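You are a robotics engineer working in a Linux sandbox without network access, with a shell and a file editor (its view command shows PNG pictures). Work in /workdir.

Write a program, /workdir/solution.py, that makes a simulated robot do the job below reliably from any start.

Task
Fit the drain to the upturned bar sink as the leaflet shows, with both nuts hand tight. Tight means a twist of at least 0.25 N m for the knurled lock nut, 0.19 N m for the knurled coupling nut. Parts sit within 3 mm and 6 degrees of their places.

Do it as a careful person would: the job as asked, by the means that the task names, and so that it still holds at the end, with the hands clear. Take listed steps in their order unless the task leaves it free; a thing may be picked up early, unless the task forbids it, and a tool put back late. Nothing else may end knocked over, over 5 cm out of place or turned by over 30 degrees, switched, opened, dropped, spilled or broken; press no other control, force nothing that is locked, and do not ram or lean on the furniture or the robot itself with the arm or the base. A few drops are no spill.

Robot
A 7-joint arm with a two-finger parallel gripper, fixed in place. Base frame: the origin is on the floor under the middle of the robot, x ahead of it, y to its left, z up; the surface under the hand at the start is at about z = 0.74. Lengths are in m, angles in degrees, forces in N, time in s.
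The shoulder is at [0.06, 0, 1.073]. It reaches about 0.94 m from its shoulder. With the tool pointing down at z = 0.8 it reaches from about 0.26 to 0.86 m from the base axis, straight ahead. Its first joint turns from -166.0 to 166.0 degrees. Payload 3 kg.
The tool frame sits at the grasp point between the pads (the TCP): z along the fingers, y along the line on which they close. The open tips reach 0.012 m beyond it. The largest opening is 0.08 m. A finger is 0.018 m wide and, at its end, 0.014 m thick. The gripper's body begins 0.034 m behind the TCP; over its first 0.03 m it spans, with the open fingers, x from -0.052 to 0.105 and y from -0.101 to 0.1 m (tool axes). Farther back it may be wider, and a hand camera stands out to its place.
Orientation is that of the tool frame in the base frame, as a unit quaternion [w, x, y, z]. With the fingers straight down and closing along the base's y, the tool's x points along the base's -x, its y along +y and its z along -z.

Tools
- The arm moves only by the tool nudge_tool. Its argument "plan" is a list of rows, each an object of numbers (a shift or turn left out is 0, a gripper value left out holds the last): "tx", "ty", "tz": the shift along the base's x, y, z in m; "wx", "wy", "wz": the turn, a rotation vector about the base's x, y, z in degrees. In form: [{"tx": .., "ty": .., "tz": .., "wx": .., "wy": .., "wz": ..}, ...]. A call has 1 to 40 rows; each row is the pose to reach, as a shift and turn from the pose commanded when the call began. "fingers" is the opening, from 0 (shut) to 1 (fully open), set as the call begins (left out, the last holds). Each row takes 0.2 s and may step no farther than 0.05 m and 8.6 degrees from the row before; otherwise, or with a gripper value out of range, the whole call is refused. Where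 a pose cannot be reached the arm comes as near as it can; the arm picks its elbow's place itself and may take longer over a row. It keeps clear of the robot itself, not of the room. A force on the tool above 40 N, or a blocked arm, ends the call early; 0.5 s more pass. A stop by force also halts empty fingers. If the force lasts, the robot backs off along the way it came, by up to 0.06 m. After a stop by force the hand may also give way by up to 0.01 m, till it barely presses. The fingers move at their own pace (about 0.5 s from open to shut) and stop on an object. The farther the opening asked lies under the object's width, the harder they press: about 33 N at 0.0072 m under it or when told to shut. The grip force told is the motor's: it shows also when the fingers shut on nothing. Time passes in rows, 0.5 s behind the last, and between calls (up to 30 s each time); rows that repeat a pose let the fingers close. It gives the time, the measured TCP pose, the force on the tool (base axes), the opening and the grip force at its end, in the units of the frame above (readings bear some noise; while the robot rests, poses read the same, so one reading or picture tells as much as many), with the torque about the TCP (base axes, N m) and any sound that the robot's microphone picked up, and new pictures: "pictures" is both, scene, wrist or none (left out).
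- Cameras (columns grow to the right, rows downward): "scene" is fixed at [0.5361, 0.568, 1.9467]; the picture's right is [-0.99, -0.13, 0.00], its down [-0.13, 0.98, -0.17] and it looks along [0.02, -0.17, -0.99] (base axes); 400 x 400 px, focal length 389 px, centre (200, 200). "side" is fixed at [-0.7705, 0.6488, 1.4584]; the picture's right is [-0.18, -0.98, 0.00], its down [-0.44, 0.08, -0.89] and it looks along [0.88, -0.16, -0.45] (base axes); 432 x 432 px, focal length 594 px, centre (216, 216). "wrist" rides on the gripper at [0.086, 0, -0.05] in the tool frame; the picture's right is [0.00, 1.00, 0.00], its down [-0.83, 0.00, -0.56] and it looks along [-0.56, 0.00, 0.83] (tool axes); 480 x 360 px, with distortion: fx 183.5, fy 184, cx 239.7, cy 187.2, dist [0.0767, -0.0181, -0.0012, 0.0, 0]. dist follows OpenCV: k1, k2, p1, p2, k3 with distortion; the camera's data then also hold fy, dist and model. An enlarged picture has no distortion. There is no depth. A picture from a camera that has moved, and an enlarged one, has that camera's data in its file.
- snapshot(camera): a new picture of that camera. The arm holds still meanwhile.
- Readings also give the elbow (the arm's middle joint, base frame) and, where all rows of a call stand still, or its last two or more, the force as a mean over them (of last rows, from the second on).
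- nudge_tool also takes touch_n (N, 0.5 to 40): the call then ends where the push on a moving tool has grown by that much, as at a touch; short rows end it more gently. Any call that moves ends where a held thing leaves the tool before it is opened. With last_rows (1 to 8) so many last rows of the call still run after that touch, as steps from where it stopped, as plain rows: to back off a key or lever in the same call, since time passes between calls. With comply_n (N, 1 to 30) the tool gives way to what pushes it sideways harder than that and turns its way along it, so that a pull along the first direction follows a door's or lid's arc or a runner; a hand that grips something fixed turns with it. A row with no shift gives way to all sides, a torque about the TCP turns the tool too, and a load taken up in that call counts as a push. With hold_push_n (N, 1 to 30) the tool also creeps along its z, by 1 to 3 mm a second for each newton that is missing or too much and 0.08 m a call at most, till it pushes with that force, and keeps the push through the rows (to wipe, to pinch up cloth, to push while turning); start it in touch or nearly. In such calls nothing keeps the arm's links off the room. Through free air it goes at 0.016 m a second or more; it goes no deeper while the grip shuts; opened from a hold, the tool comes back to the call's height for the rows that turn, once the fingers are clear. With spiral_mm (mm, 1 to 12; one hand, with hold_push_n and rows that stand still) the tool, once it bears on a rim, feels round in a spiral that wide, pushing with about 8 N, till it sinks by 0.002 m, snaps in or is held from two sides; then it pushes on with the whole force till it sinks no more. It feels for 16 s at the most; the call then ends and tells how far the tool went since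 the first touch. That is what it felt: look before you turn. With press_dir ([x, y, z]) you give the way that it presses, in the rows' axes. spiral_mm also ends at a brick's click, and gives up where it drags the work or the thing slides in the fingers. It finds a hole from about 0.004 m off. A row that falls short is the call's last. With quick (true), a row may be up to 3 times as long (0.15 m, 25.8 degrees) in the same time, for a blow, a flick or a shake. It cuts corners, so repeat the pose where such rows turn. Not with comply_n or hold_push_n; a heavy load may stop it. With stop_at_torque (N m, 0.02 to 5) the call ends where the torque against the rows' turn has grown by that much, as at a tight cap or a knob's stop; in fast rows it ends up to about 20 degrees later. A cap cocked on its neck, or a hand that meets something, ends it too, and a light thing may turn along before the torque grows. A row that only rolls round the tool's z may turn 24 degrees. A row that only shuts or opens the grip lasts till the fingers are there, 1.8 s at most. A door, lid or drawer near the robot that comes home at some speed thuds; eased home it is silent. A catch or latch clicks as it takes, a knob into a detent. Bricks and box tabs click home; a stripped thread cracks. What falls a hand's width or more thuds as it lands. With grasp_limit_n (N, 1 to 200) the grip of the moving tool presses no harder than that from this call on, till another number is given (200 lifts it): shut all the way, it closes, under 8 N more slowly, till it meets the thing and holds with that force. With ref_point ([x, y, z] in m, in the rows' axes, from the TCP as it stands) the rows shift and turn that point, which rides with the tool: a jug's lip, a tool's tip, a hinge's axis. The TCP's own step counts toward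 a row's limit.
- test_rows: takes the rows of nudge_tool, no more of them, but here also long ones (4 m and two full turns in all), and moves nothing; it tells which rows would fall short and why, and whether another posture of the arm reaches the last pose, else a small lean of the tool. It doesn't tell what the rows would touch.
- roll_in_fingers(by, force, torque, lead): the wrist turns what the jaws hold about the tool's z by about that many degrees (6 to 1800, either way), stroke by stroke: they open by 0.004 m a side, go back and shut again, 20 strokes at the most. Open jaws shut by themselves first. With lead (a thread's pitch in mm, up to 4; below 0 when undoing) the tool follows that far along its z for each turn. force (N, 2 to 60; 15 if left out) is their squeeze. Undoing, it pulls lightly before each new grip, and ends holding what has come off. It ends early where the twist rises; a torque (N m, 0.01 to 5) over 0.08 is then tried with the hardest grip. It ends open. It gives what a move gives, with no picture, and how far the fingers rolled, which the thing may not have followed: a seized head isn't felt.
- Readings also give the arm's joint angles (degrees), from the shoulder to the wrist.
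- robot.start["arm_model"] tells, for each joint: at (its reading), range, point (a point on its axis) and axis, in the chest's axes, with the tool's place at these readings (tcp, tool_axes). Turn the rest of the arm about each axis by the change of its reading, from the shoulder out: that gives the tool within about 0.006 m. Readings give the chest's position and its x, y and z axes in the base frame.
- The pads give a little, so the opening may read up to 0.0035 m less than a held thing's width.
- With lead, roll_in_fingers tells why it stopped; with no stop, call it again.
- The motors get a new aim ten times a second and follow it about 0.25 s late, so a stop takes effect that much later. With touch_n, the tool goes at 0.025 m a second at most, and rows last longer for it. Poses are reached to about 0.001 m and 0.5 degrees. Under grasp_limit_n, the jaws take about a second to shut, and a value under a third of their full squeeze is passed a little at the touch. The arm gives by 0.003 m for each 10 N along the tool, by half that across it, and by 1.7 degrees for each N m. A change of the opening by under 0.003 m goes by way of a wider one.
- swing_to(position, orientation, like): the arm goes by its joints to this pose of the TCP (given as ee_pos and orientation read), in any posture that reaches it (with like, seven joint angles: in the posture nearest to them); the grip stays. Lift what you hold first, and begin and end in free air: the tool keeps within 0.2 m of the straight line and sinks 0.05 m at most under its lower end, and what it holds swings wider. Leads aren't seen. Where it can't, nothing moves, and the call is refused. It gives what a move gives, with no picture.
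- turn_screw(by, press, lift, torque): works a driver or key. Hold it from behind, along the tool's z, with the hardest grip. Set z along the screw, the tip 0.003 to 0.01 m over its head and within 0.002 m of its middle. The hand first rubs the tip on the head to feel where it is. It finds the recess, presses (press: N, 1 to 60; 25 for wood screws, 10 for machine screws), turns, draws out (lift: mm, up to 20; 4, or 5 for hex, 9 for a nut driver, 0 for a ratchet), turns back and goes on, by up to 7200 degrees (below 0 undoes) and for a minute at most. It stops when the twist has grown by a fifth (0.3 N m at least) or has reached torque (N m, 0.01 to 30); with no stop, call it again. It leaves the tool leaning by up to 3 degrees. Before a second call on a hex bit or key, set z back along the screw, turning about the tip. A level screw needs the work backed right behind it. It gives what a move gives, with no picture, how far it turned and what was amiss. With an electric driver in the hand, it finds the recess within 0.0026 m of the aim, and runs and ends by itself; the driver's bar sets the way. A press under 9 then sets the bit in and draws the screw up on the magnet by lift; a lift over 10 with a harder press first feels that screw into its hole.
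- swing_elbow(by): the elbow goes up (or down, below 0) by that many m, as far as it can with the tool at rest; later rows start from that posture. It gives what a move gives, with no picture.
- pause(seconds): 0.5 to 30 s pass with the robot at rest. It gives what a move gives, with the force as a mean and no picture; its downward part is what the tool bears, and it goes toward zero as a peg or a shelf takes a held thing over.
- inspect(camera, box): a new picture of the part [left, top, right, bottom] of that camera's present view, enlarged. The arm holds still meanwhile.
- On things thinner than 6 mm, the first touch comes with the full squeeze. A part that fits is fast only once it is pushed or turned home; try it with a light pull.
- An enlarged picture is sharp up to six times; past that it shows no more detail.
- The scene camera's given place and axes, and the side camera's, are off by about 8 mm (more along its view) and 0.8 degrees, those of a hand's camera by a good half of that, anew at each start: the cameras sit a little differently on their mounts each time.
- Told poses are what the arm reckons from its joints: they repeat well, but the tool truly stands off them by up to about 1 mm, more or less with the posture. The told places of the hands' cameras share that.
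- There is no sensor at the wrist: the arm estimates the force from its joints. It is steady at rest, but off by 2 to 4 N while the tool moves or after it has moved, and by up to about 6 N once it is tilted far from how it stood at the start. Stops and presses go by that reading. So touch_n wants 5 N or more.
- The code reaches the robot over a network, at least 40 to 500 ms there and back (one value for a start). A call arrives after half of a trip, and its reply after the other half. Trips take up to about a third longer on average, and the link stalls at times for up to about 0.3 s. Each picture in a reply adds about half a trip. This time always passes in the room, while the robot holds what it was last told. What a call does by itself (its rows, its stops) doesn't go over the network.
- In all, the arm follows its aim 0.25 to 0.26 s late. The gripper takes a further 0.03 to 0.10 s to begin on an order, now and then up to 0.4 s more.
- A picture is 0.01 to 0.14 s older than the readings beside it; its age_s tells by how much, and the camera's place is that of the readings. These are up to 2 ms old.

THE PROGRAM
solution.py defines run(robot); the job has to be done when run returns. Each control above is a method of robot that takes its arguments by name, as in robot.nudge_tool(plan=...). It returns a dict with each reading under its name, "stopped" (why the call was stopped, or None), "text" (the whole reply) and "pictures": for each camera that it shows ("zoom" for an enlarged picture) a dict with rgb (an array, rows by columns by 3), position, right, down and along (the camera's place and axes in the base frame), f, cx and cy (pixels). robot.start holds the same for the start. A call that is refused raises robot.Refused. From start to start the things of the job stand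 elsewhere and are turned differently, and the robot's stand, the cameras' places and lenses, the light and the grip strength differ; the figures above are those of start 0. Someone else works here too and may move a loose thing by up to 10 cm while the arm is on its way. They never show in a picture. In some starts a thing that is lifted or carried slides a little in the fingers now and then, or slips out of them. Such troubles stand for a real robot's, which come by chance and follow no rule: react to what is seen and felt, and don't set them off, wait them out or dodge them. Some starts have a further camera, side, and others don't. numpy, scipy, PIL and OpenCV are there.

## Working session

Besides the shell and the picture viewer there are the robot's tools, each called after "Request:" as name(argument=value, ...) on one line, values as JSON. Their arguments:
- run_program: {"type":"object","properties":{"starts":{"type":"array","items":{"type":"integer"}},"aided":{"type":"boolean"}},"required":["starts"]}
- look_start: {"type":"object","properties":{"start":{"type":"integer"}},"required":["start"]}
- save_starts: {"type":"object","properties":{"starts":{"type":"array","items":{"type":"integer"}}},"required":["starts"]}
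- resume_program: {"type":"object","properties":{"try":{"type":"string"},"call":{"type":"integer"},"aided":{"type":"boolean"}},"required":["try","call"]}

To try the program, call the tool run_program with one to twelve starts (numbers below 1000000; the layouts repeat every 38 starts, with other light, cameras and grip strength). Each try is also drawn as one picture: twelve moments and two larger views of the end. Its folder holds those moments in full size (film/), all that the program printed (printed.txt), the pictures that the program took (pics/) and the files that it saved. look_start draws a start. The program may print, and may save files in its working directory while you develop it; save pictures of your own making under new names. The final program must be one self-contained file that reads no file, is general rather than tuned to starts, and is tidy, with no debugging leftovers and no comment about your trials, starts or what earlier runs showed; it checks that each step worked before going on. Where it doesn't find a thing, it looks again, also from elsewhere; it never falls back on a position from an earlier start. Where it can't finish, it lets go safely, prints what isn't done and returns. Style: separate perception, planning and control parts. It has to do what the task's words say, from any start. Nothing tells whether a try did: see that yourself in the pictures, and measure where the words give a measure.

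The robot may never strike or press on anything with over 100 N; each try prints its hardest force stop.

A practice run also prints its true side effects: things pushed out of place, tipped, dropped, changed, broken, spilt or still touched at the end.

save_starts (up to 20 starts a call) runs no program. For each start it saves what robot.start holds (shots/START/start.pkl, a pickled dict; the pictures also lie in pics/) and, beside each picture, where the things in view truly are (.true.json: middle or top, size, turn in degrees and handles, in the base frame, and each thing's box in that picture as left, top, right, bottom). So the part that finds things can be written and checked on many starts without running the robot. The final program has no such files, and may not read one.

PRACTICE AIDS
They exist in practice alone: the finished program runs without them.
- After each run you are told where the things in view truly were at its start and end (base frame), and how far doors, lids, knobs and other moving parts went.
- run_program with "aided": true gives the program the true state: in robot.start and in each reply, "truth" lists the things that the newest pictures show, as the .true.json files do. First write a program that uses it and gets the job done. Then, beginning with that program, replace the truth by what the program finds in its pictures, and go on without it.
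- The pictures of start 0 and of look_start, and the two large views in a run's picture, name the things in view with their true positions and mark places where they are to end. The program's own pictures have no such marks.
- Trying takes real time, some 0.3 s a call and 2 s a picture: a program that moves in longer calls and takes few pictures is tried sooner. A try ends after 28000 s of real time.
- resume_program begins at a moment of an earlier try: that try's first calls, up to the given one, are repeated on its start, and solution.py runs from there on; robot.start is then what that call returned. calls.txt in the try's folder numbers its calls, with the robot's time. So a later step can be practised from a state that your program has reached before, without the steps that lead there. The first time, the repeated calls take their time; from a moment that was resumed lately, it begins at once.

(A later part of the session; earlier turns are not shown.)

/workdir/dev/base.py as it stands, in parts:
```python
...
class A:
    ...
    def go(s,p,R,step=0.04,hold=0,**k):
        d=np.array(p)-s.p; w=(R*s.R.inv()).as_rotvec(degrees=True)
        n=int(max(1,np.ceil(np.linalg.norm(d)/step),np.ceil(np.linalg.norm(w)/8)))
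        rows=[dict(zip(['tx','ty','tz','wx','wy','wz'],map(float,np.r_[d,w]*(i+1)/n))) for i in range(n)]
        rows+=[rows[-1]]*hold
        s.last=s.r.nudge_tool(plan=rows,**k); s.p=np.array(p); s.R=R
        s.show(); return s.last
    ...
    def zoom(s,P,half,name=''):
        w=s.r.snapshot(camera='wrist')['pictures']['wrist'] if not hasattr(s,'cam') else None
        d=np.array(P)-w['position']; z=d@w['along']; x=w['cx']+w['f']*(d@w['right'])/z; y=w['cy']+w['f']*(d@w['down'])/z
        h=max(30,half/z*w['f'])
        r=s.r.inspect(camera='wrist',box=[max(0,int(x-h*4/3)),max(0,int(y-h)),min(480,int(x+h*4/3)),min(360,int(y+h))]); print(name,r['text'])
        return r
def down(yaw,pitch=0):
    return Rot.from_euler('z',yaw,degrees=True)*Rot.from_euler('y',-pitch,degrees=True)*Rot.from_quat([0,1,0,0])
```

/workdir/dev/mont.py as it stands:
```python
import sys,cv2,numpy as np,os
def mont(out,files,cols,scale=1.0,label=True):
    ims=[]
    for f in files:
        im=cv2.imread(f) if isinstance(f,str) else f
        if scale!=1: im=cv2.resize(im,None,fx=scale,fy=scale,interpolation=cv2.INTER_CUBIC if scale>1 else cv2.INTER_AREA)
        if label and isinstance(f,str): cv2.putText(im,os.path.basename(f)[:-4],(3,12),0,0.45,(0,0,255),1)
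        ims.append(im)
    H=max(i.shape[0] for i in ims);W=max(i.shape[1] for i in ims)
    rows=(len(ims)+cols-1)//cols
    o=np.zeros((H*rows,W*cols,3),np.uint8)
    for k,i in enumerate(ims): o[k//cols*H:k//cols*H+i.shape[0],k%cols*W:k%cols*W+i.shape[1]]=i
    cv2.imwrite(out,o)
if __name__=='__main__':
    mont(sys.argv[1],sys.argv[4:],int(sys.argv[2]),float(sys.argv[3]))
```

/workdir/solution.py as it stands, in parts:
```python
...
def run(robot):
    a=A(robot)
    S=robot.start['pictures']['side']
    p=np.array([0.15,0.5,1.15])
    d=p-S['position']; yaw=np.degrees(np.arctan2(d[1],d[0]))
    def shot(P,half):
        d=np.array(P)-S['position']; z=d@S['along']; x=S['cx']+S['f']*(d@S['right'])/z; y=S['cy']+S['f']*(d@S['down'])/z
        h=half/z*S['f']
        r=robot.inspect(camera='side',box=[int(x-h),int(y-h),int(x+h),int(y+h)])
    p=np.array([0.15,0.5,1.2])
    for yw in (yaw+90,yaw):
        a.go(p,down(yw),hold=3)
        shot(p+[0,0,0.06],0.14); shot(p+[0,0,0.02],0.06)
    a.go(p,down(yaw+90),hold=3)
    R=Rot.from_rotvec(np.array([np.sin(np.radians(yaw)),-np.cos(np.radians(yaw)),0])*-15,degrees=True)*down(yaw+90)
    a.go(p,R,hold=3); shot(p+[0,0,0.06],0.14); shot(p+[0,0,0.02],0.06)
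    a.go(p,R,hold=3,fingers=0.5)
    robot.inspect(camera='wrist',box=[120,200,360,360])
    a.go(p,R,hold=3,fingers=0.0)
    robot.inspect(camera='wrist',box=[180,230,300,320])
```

View /workdir/dev/a.png

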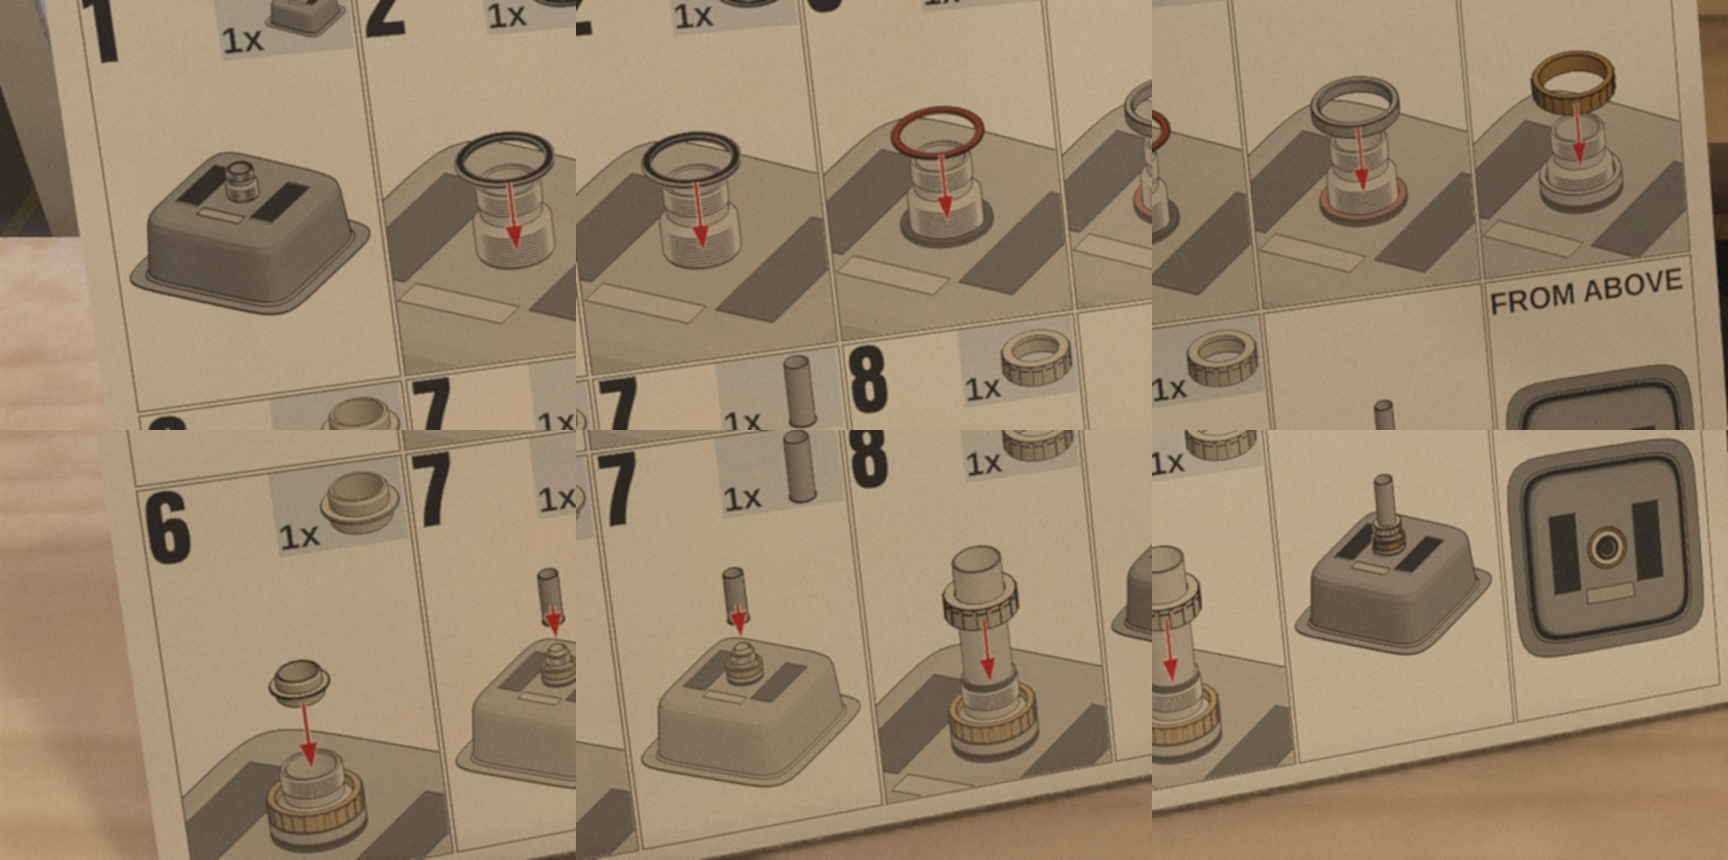

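```bash
cd /workdir; sed -i 's/p=np.array(\[0.15,0.5,1.2\])/p=np.array([0.15,0.5,1.03])/; s/box=\[int(x-h),int(y-h),int(x+h),int(y+h)\]/box=[max(0,int(x-h)),max(0,int(y-h)),int(x+h),int(y+h)]/' solution.py
```

```text
(no output)
```

Request:
run_program(starts=[0], aided=true)

```text
start 0: the program ran to its end; ended at 16 s after 14 calls; force stops 0; side effects: none; picture: runs/006_start0/film.png
truly, at the start (base frame, m): rubber gasket middle [0.237, 0.619, 0.759], turned -45.0 degrees; fibre friction ring middle [0.173, 0.711, 0.758], turned -45.0 degrees; pressure ring middle [0.354, 0.645, 0.753], turned -140.0 degrees; flanged washer middle [0.612, 0.3, 0.758], turned -147.0 degrees; chrome tailpiece middle [0.523, 0.303, 0.794], turned -41.0 degrees; knurled lock nut middle [0.317, 0.772, 0.755], turned -99.0 degrees; knurled coupling nut middle [0.768, 0.354, 0.757], turned -105.0 degrees; bar sink middle [0.463, 0.491, 0.828], turned -45.0 degrees
truly, at the end (base frame, m): rubber gasket middle [0.237, 0.619, 0.759], turned -45.0 degrees; fibre friction ring middle [0.173, 0.711, 0.758], turned -45.0 degrees; pressure ring middle [0.354, 0.645, 0.753], turned -140.0 degrees; flanged washer middle [0.612, 0.3, 0.758], turned -147.0 degrees; chrome tailpiece middle [0.523, 0.303, 0.794], turned -41.0 degrees; knurled lock nut middle [0.317, 0.772, 0.755], turned -99.0 degrees; knurled coupling nut middle [0.768, 0.354, 0.757], turned -105.0 degrees; bar sink middle [0.463, 0.491, 0.828], turned -45.0 degrees; drain job board middle [0.456, 0.484, 0.749], turned -45.0 degrees
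  t 3.4 p [0.1502, 0.4998, 1.03] want [0.15 0.5  1.03] F [0.6, -0.4, 2.0] M [-0.09, -0.04, 0.08] gap 0.08 0.0 stop None ['mean force: [0.55, -0.35, 1.96]', "joints allow a turn about the tool's z of: [120.0, -200.0]"]
  t 7.1 p [0.1499, 0.4999, 1.0302] want [0.15 0.5  1.03] F [0.2, 0.1, 0.7] M [-0.09, 0.11, 0.0] gap 0.08 0.2 stop None ['mean force: [0.1, 0.06, 0.61]', "joints allow a turn about the tool's z of: [30.0, -290.0]"]
  t 10.9 p [0.1497, 0.4999, 1.0302] want [0.15 0.5  1.03] F [1.5, 0.6, 0.4] M [-0.1, 0.18, 0.1] gap 0.08 0.0 stop None ['mean force: [1.6, 0.46, 0.24]', "joints allow a turn about the tool's z of: [120.0, -200.0]"]
  t 12.5 p [0.1498, 0.5, 1.0295] want [0.15 0.5  1.03] F [0.6, -0.8, -1.3] M [-0.1, 0.22, 0.03] gap 0.08 0.0 stop None ['mean force: [0.41, -0.66, -1.33]', "joints allow a turn about the tool's z of: [130.0, -190.0]"]
  t 14.2 p [0.1498, 0.5, 1.0295] want [0.15 0.5  1.03] F [0.3, -0.7, -1.0] M [-0.1, 0.19, 0.08] gap 0.04 0.1 stop None ['mean force: [0.47, -0.78, -1.17]', "joints allow a turn about the tool's z of: [130.0, -190.0]"]
  t 15.9 p [0.1498, 0.5, 1.0295] want [0.15 0.5  1.03] F [0.3, -0.8, -1.1] M [-0.11, 0.18, 0.05] gap 0.0 25.8 stop None ['mean force: [0.27, -0.79, -1.06]', "joints allow a turn about the tool's z of: [130.0, -190.0]"]
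```

```bash
cd /workdir; python3 dev/mont.py dev/a.png 4 1.0 runs/006_start0/pics/*zoom.png
```

```text
(no output)
```

View /workdir/dev/a.png

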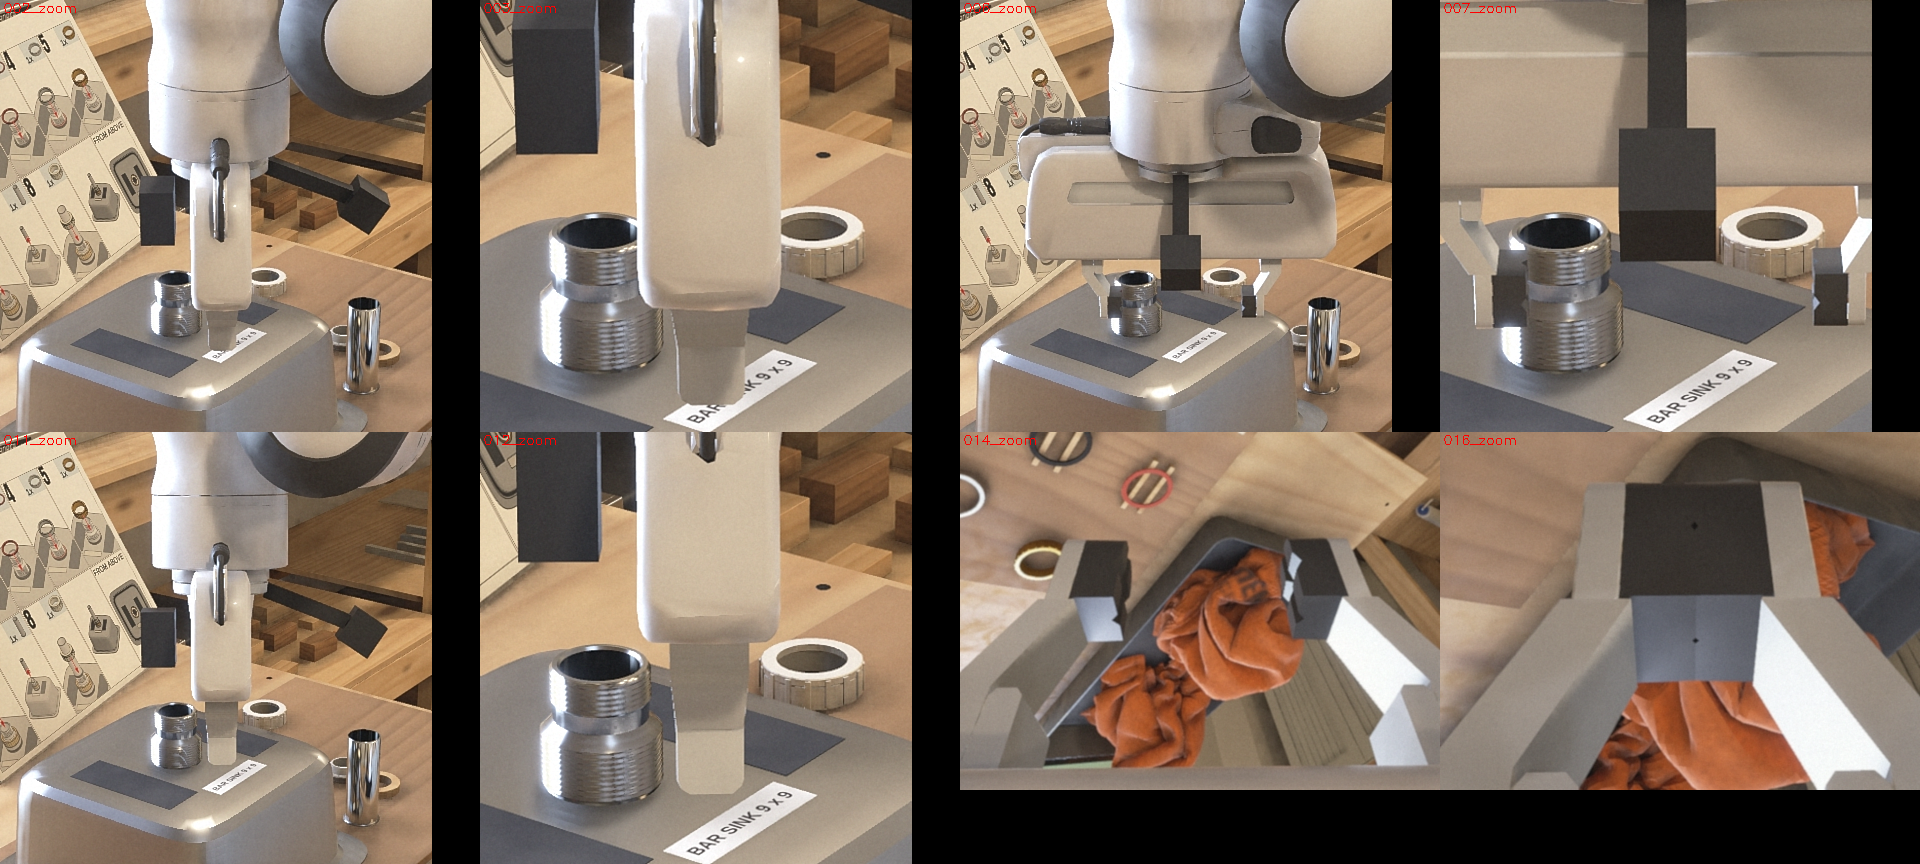

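```bash
cd /workdir; cp dev/base.py solution.py; cat >> solution.py <<'E'
def run(robot):
    a=A(robot)
    T={t['name']:t for t in robot.start['truth']}
    c=np.array(T['bar sink']['centre'])
    out=[]
    def view(n,P,dz,yaw,pitch=0,back=0.0,half=0.04):
        d=np.array([np.cos(np.radians(yaw)),np.sin(np.radians(yaw)),0])
        a.go(np.array(P)+[0,0,dz]-back*d,down(yaw,pitch),hold=4)
        r=a.zoom(P,half,n); out.append((n,np.array(P),r['pictures']['zoom'],a.last['ee_pos'],a.last['orientation'],a.last['joint angles']))
    P=[c[0],c[1],0.9]
    a.go([c[0],c[1],1.05],down(45))
    for yaw in (45,135,45,-45,-110):
        view('spud',P,0.04,yaw); view('spud',P,0.10,yaw,back=-0.04)
    a.go([c[0],c[1],1.05],down(0))
    view('spud',P,0.06,45,20,0.06)
    view('spud',P,0.03,45,30,0.08)
    for n,t in T.items():
        if 'board' in n or 'sink' in n: continue
        p=np.array(t['centre']); p[2]=t['foot_top_z'][1]
        a.go([*a.p[:2],1.0],down(45)); a.go([*p[:2],1.0],down(45))
        dz=max(0.86-p[2],0.05)
        view(n,p,dz,45); view(n,p,dz,45,back=-0.05);view(n,p,dz+0.02,-45); 
    pickle.dump(out,open('views.pkl','wb'))
E
```

```text
(no output)
```

Request:
run_program(starts=[0], aided=true)

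```text
start 0: the program ran to its end; ended at 131 s after 115 calls; force stops 0; side effects: none; picture: runs/007_start0/film.png
truly, at the start (base frame, m): rubber gasket middle [0.237, 0.619, 0.759], turned -45.0 degrees; fibre friction ring middle [0.173, 0.711, 0.758], turned -45.0 degrees; pressure ring middle [0.354, 0.645, 0.753], turned -140.0 degrees; flanged washer middle [0.612, 0.3, 0.758], turned -147.0 degrees; chrome tailpiece middle [0.523, 0.303, 0.794], turned -41.0 degrees; knurled lock nut middle [0.317, 0.772, 0.755], turned -99.0 degrees; knurled coupling nut middle [0.768, 0.354, 0.757], turned -105.0 degrees; bar sink middle [0.463, 0.491, 0.828], turned -45.0 degrees
truly, at the end (base frame, m): rubber gasket middle [0.237, 0.619, 0.759], turned -45.0 degrees; fibre friction ring middle [0.173, 0.711, 0.758], turned -45.0 degrees; pressure ring middle [0.354, 0.645, 0.753], turned -140.0 degrees; flanged washer middle [0.612, 0.3, 0.758], turned -147.0 degrees; chrome tailpiece middle [0.523, 0.303, 0.794], turned -41.0 degrees; knurled lock nut middle [0.317, 0.772, 0.755], turned -99.0 degrees; knurled coupling nut middle [0.768, 0.354, 0.757], turned -105.0 degrees; drain leaflet middle [0.903, 0.614, 0.873], turned -33.0 degrees; bar sink middle [0.463, 0.491, 0.828], turned -45.0 degrees; drain job board middle [0.456, 0.484, 0.749], turned -45.0 degrees
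, 0.7462, 1.0014] want [0.317 0.772 1.   ] F [-0.4, 0.2, 0.0] M [-0.09, -0.25, 0.15] gap 0.08 0.1 stop None ['out of reach, approached as far as the arm can: row 13 (row 13: the arm is stretched; short by 0.027 m and 0.0 degrees)', "joints allow a turn about the tool's z of: [100.0, -220.0]"]
  t 109.7 p [0.3285, 0.746, 0.8621] want [0.317 0.772 0.86 ] F [-0.2, 0.8, 0.0] M [-0.28, -0.38, -0.06] gap 0.08 0.1 stop None ['mean force: [-0.26, 0.79, -0.27]', "joints allow a turn about the tool's z of: [110.0, -220.0]"]
knurled lock nut 4.45 times; it has an f, cx and cy of its own
  t 111.3 p [0.3402, 0.7562, 0.8628] want [0.3524 0.8074 0.86  ] F [0.3, 1.3, 0.0] M [-0.36, -0.08, -0.06] gap 0.08 0.1 stop None ['out of reach, approached as far as the arm can: row 1 (row 1: the arm is stretched; short by 0.01 m and 0.0 degrees)', "joints allow a turn about the tool's z of: [100.0, -220.0]"]
knurled lock nut 4.22 times; it has an f, cx and cy of its own
  t 115.2 p [0.3047, 0.7213, 0.8828] want [0.317 0.772 0.88 ] F [0.1, 0.2, 0.9] M [-0.1, 0.0, 0.03] gap 0.08 0.2 stop None ['mean force: [0.43, 0.37, 0.57]', "joints allow a turn about the tool's z of: [20.0, -310.0]"]
knurled lock nut 4.36 times; it has an f, cx and cy of its own
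  t 118.4 p [0.3056, 0.7216, 1.0029] want [0.317 0.772 1.   ] F [0.0, -0.3, -1.0] M [-0.14, 0.04, -0.07] gap 0.08 0.0 stop None ["joints allow a turn about the tool's z of: [110.0, -220.0]"]
  t 122.2 p [0.7552, 0.3038, 1.0029] want [0.768 0.354 1.   ] F [-0.8, 0.1, -0.3] M [-0.18, 0.15, -0.07] gap 0.08 0.2 stop None ["joints allow a turn about the tool's z of: [160.0, -170.0]"]
  t 124.4 p [0.7554, 0.3031, 0.863] want [0.768 0.354 0.86 ] F [0.8, -0.3, 0.0] M [-0.1, -0.11, 0.09] gap 0.08 0.0 stop None ['mean force: [0.51, -0.28, 0.22]', "joints allow a turn about the tool's z of: [160.0, -170.0]"]
knurled coupling nut 4.82 times; it has an f, cx and cy of its own
  t 126.4 p [0.7905, 0.3385, 0.8626] want [0.8034 0.3894 0.86  ] F [-0.9, -0.2, 0.6] M [-0.12, -0.23, 0.06] gap 0.08 0.1 stop None ['mean force: [-0.74, -0.16, 0.78]', "joints allow a turn about the tool's z of: [150.0, -180.0]"]
knurled coupling nut 4.17 times; it has an f, cx and cy of its own
  t 130.4 p [0.756, 0.3039, 0.883] want [0.768 0.354 0.88 ] F [0.5, 0.9, -0.2] M [-0.32, -0.05, -0.18] gap 0.08 0.1 stop None ['mean force: [0.24, 0.97, -0.13]', "joints allow a turn about the tool's z of: [70.0, -270.0]"]
knurled coupling nut 4.30 times; it has an f, cx and cy of its own
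```

```bash
cd /workdir; ls runs/007_start0; python3 - <<'E'
import sys; sys.path.insert(0,'dev')
from mont import *; import pickle
V=pickle.load(open('runs/007_start0/views.pkl','rb'))
mont('dev/a.png',[v[2]['rgb'][...,::-1].copy() for v in V],6,0.66)
for v in V[:12]: print(v[0],v[2]['f'],v[2]['cx'],v[2]['cy'],v[2]['rgb'].shape,v[5])
E
```

```text
calls.txt
film
film.png
pics
printed.txt
solution.py
views.pkl
spud 560.8 238.9 88.7 (358, 480, 3) [55.9, 23.2, -5.7, 107.0, 2.6, 49.8, 4.1]
spud 684.2 238.9 385.1 (358, 480, 3) [54.9, 25.7, -5.4, 93.6, 2.4, 60.7, 3.9]
spud 565.3 242.0 89.4 (358, 480, 3) [43.8, 23.3, 7.4, 107.0, -4.1, 49.9, -81.8]
spud 684.2 242.4 388.6 (358, 480, 3) [45.8, 19.9, 9.3, 102.6, -3.7, 57.8, -78.5]
spud 560.8 240.5 88.7 (358, 480, 3) [55.0, 23.4, -4.8, 106.7, 2.6, 50.2, 4.1]
spud 684.2 242.4 385.1 (358, 480, 3) [54.0, 25.9, -4.5, 93.2, 2.3, 61.1, 4.0]
spud 560.8 242.0 91.6 (358, 480, 3) [67.4, 24.2, -18.3, 106.9, 9.7, 50.1, 89.1]
spud 684.2 242.4 386.9 (358, 480, 3) [65.2, 19.4, -20.0, 104.7, 7.8, 57.2, 87.2]
spud 565.0 246.5 95.4 (358, 480, 3) [111.5, 89.6, -98.9, 100.7, 87.9, 98.8, 118.8]
spud 689.2 237.1 397.4 (358, 480, 3) [116.1, 79.9, -100.6, 106.9, 77.1, 97.1, 115.6]
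spud 792.1 238.7 56.5 (358, 480, 3) [133.1, 73.1, -92.6, 127.5, 88.1, 66.6, -44.1]
spud 798.1 245.0 -38.0 (358, 480, 3) [139.4, 75.9, -87.9, 136.0, 104.2, 56.7, -51.3]
```

View /workdir/dev/a.png

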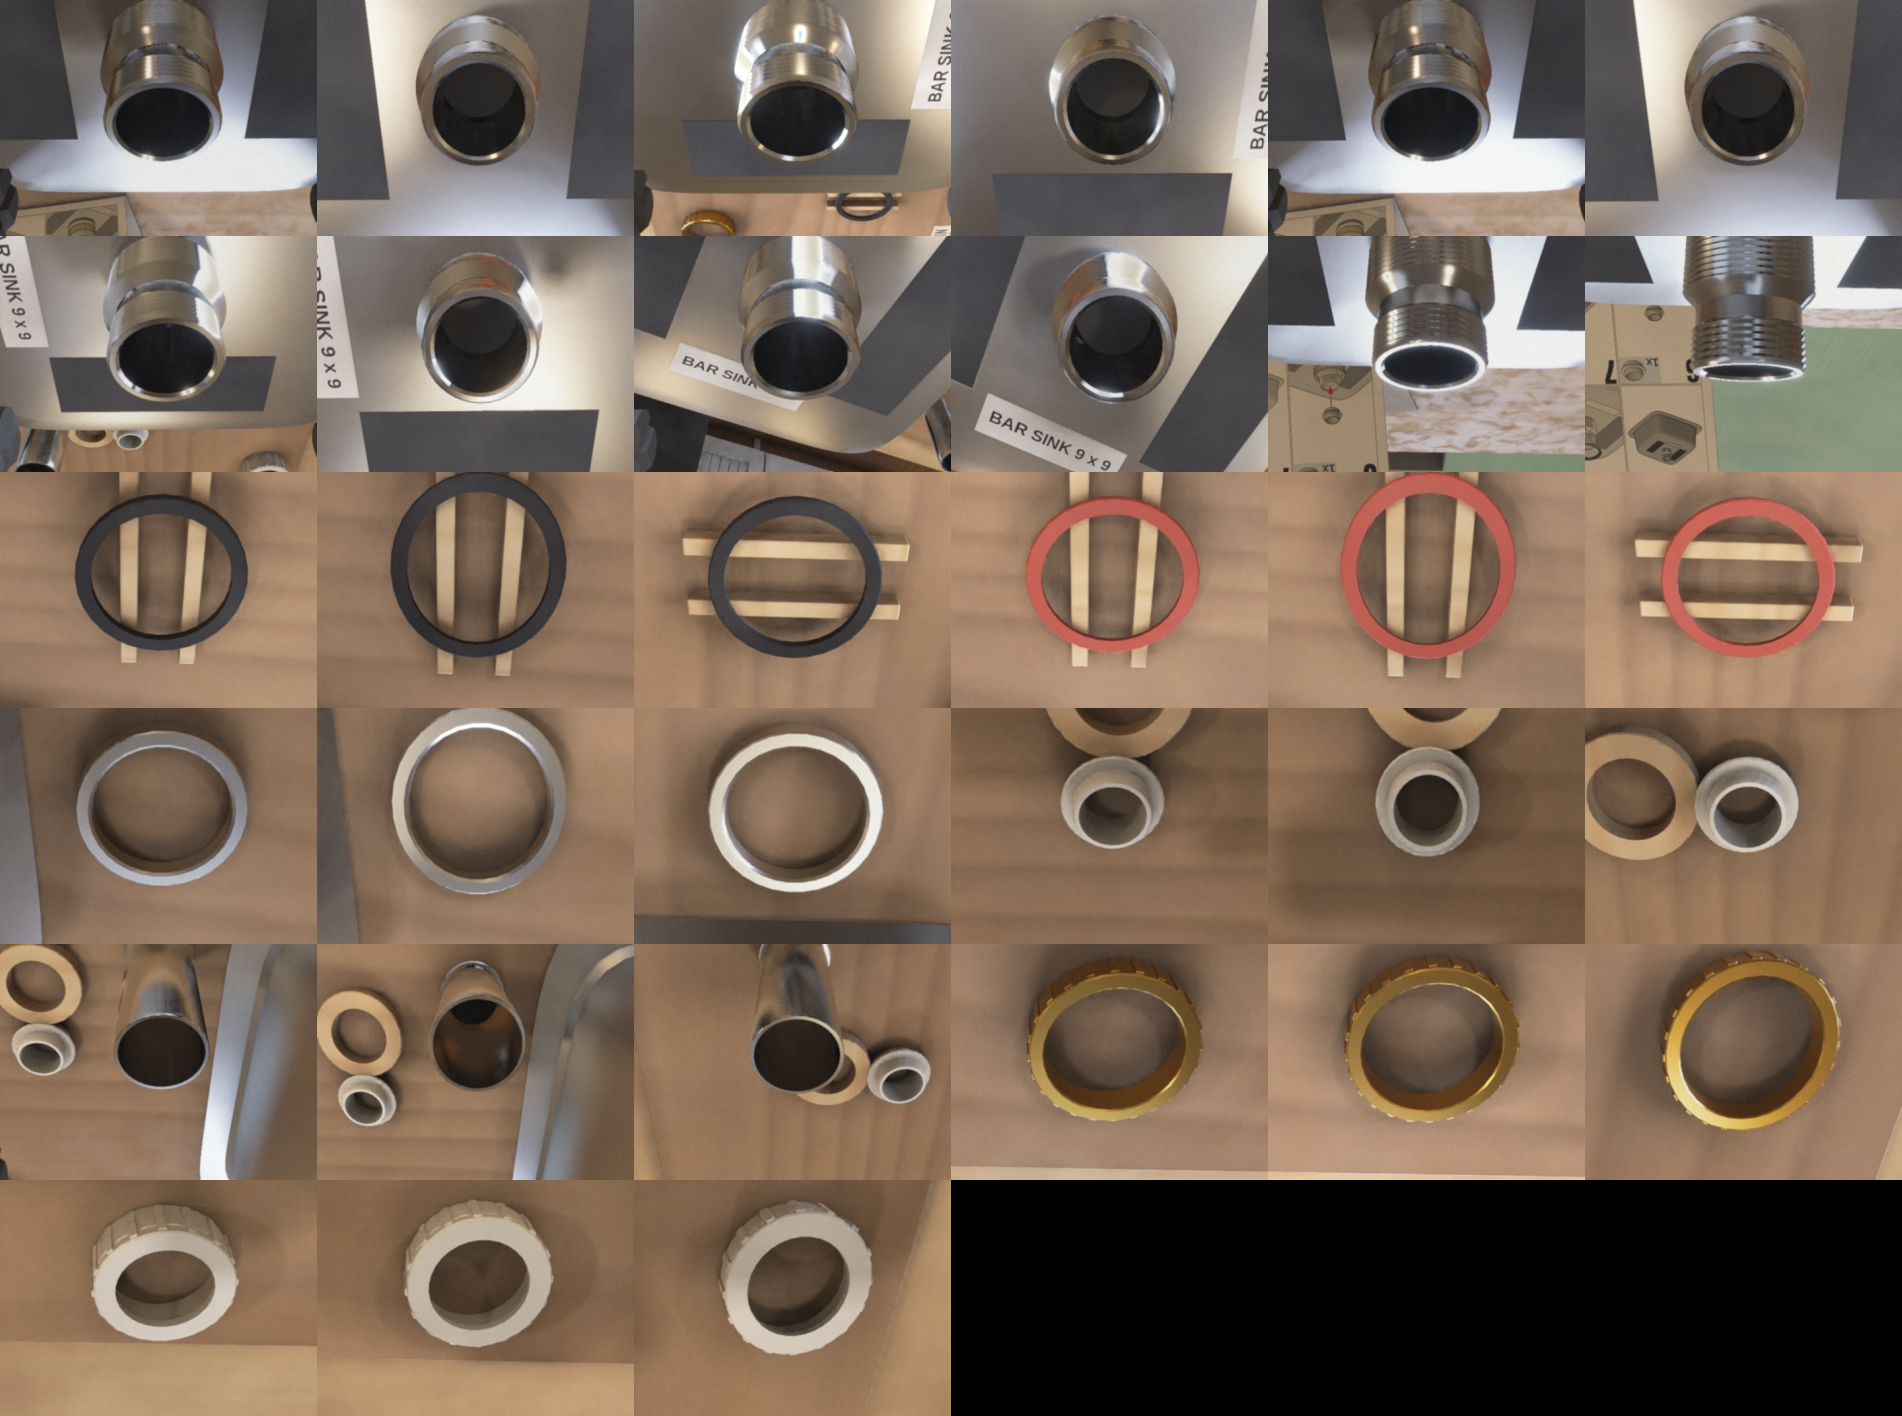

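```bash
cd /workdir; cat > dev/fit0.py <<'E'
import pickle,numpy as np,cv2,sys
from scipy.optimize import least_squares
from scipy.spatial.transform import Rotation as Rot
from scipy.ndimage import map_coordinates
sys.path.insert(0,'dev')
from mont import mont
V=pickle.load(open('runs/007_start0/views.pkl','rb'))
class View:
    def __init__(s,p):
        s.rgb=p['rgb']; s.im=cv2.GaussianBlur(np.sqrt(p['rgb'].astype(np.float32)+10)*20,(0,0),0.8)
        u,_,vt=np.linalg.svd(np.array([p['right'],p['down'],p['along']]).T); s.R=u@vt; s.p=np.array(p['position']); s.f=p['f']; s.c=np.array([p['cx'],p['cy']])-0.5
    def proj(s,P,m):
        R=s.R@Rot.from_rotvec(m[3:6]).as_matrix(); c=s.p+s.R@m[:3]
        q=(P-c)@R; return q[...,:2]/q[...,2:]*s.f*(1+m[6])+s.c
    def samp(s,xy):
        return cv2.remap(s.im,xy[...,0].astype(np.float32),xy[...,1].astype(np.float32),cv2.INTER_LINEAR,borderMode=cv2.BORDER_REPLICATE)
def circ(c,r,a): return c+np.c_[r*np.cos(a),r*np.sin(a),0*a]
def edges(v,m,c,r,a,L):
    x=v.proj(circ(c,r,a),m); t=v.proj(circ(c,r,a+.01),m)-x; n=np.c_[-t[:,1],t[:,0]]; n/=np.linalg.norm(n,axis=1)[:,None]
    k=np.arange(-L-1,L+1.01,0.5); S=v.samp(x[:,None]+k[None,:,None]*n[:,None])
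    g=np.linalg.norm(S[:,2:]-S[:,:-2],axis=2); k=k[1:-1]
    i=np.argmax(g[:,1:-1],1)+1; j=np.arange(len(a)); g0,g1,g2=g[j,i-1],g[j,i],g[j,i+1]
    ok=(g1>g0)&(g1>=g2)&(g1>5)&(x>3).all(1)&(x<[476,354]).all(1)
    d=k[i]+0.25*(g0-g2)/(g0-2*g1+g2-1e-9)
    return a[ok],(x+d[:,None]*n)[ok],n[ok]
A=np.linspace(0,2*np.pi,90,endpoint=False)
rad={'spud':[15.3],'rubber gasket':[29,24],'fibre friction ring':[29,24],'pressure ring':[29,24],'flanged washer':[13.5,12],'chrome tailpiece':[16,15],'knurled lock nut':[27.5,22.5],'knurled coupling nut':[23,16.5]}
names=list(rad); C={}
for n,P,*_ in V: C[n]=P.copy()
C['spud'][2]=0.906
views=[(v[0],View(v[2])) for v in V]
views=[v for i,v in enumerate(views) if i not in (10,11)]
m=np.zeros(7)
# per view initial
init=[]
for n,v in views:
    best=[]
    gx=np.dstack([cv2.Sobel(v.im[...,k],cv2.CV_32F,1,0) for k in range(3)]);gy=np.dstack([cv2.Sobel(v.im[...,k],cv2.CV_32F,0,1) for k in range(3)])
    G=cv2.GaussianBlur(np.minimum(np.sqrt((gx**2+gy**2).sum(2)),150),(0,0),1.0)
    g=np.mgrid[-8:8.1:.5,-8:8.1:.5,-6:6.1:2].reshape(3,-1).T/1000
    sc=0
    for r in rad[n]:
        x=v.proj(circ(C[n],r/1000,A[::2])[None]+g[:,None],m).astype(np.float32)
        sc=sc+cv2.remap(G,x[...,0],x[...,1],cv2.INTER_LINEAR).mean(1)
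    init.append(C[n]+g[np.argmax(sc)])
def unpack(x):
    k=7;C={};r={}
    for n in names: C[n]=x[k:k+3]; k+=3; r[n]=x[k:k+len(rad[n])]; k+=len(rad[n])
    return x[:7],C,r
x=np.r_[m,np.concatenate([np.r_[C[n],np.array(rad[n])/1000] for n in names])]
for it,L in enumerate([4,3,2,2]):
    m,C,r=unpack(x)
    E=[(n,v,k,edges(v,m,init[i] if it==0 else C[n],r[n][k],A,L)) for i,(n,v) in enumerate(views) for k in range(len(rad[n]))]
    def res(x,split=False):
        m,C,r=unpack(x)
        o=[((v.proj(circ(C[n],r[n][k],a),m)-p)*nn).sum(1) for n,v,k,(a,p,nn) in E]
        return o if split else np.concatenate(o+[[m[6]*3000]])
    x=least_squares(res,x,loss='soft_l1',f_scale=0.5,x_scale=1e-3).x
m,C,r=unpack(x)
print(m[:3]*1000,np.degrees(m[3:6]),m[6])
for n in names: print(n,np.round(C[n],4),np.round(r[n]*1000,2))
print([(e[0][:6],len(o),round(float(np.sqrt(np.mean(o**2))),2)) for e,o in zip(E,res(x,True))])
ims=[]
for n,v in views:
    im=v.rgb[...,::-1].copy()
    for rr in r[n]:
        for p in v.proj(circ(C[n],rr,A),m): cv2.circle(im,tuple(np.round(p*8).astype(int)),6,(0,255,0),-1,cv2.LINE_AA,3)
    ims.append(im[20:340,80:400])
mont('dev/a.png',ims[:4]+ims[8:10]+ims[10::3]+ims[11::3][:5],6,1)
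pickle.dump((m,C,r),open('dev/cal0.pkl','wb'))
E
time python3 dev/fit0.py
```

```text
[ -1.66011676  19.97642399 -20.58098833] [0.63378868 0.05512581 0.48089599] -0.0033084010411387546
spud [0.4635 0.4909 0.9333] [14.88]
rubber gasket [0.237  0.6182 0.7873] [28.85 23.52]
fibre friction ring [0.1739 0.7102 0.7859] [28.76 23.67]
pressure ring [0.3539 0.6444 0.7839] [28.94 23.63]
flanged washer [0.6128 0.2994 0.7944] [12.82 11.28]
chrome tailpiece [0.5237 0.3019 0.8666] [14.37 14.37]
knurled lock nut [0.3176 0.7718 0.7877] [28.53 23.65]
knurled coupling nut [0.7683 0.353  0.7914] [24.01 16.64]
[('spud', 83, 0.65), ('spud', 90, 0.31), ('spud', 86, 0.68), ('spud', 70, 0.61), ('spud', 86, 0.67), ('spud', 90, 0.74), ('spud', 84, 0.63), ('spud', 73, 0.24), ('spud', 86, 0.91), ('spud', 75, 1.19), ('rubber', 70, 1.05), ('rubber', 78, 1.16), ('rubber', 83, 0.69), ('rubber', 72, 1.23), ('rubber', 84, 1.03), ('rubber', 67, 1.15), ('fibre ', 86, 1.07), ('fibre ', 89, 0.92), ('fibre ', 85, 1.05), ('fibre ', 89, 0.42), ('fibre ', 85, 1.14), ('fibre ', 87, 0.94), ('pressu', 83, 0.87), ('pressu', 90, 0.36), ('pressu', 83, 0.98), ('pressu', 86, 0.62), ('pressu', 69, 0.61), ('pressu', 59, 0.31), ('flange', 81, 0.8), ('flange', 90, 0.67), ('flange', 59, 0.97), ('flange', 90, 0.91), ('flange', 79, 0.76), ('flange', 90, 0.73), ('chrome', 88, 0.26), ('chrome', 88, 0.26), ('chrome', 90, 0.36), ('chrome', 90, 0.36), ('chrome', 90, 0.27), ('chrome', 90, 0.27), ('knurle', 80, 0.95), ('knurle', 79, 1.21), ('knurle', 81, 0.9), ('knurle', 89, 0.92), ('knurle', 77, 0.97), ('knurle', 76, 0.95), ('knurle', 84, 0.83), ('knurle', 90, 0.49), ('knurle', 83, 0.9), ('knurle', 90, 0.31), ('knurle', 75, 0.83), ('knurle', 90, 0.44)]
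real	0m4.126s
user	0m6.325s
sys	0m0.324s
```

View /workdir/dev/a.png

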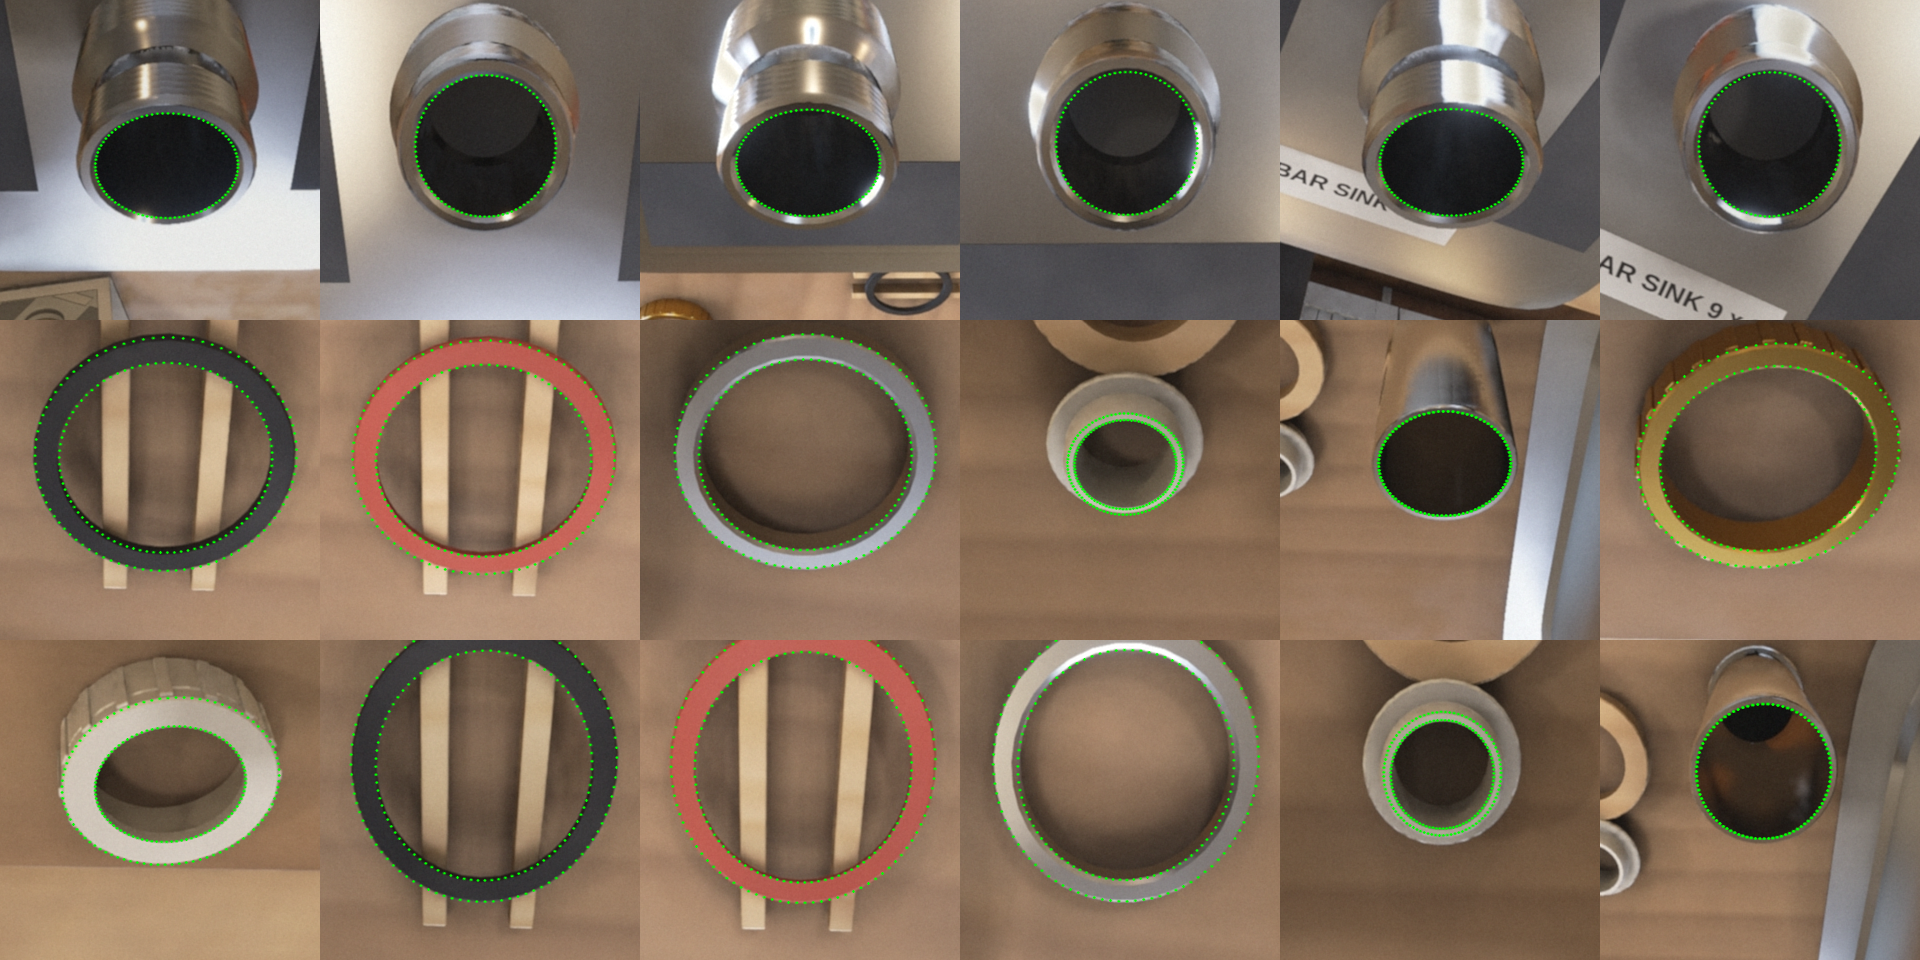

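```bash
cd /workdir; cat > dev/prof.py <<'E'
import json
exec(open('dev/fit0.py').read().split("A=np.linspace")[0])
m,C,r=pickle.load(open('dev/cal0.pkl','rb'))
dz=-0.0270
m=m.copy(); m[:3]+=np.array([0,-0.56,0.83])*0+dz*np.array([0,0.56,-0.83])
print(m[:3]*1000)
def load(n):
    j=json.load(open(f'runs/004_start0/pics/{n}_zoom.json')); j['rgb']=cv2.imread(f'runs/004_start0/pics/{n}_zoom.png')[...,::-1]; return View(j)
def rect(v,c,z0,z1,half):
    d=c-v.p; d[2]=0; d/=np.linalg.norm(d); e=np.array([d[1],-d[0],0]); s=12
    X,Z=np.meshgrid(np.arange(-half*s,half*s)/s/1000,np.arange(z1*s,z0*s,-1)/s/1000)
    P=np.array([c[0],c[1],0])+X[...,None]*e+Z[...,None]*[0,0,1]
    x=v.proj(P,m).astype(np.float32); im=cv2.remap(v.rgb[...,::-1].copy(),x[...,0],x[...,1],cv2.INTER_CUBIC)
    for z in range(z0,z1):
        y=(z1-z)*s
        if z%5==0: cv2.line(im,(0,y),(im.shape[1],y),(0,255,0),1); cv2.putText(im,str(z),(2,y-2),0,0.4,(0,255,255),1)
    for xx in range(-half,half):
        if xx%5==0: cv2.line(im,((xx+half)*s,0),((xx+half)*s,im.shape[0]),(0,255,0),1); cv2.putText(im,str(xx),((xx+half)*s+2,10),0,0.4,(0,255,255),1)
    return im
mont('dev/a.png',[rect(load('016'),C['spud'],850,912,30),rect(load('022'),C['flanged washer'],735,780,25),rect(load('028'),C['chrome tailpiece'],735,780,25)],3,1)
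E
python3 dev/prof.py
```

```text
[-1.66011676  4.85642399  1.82901167]
```

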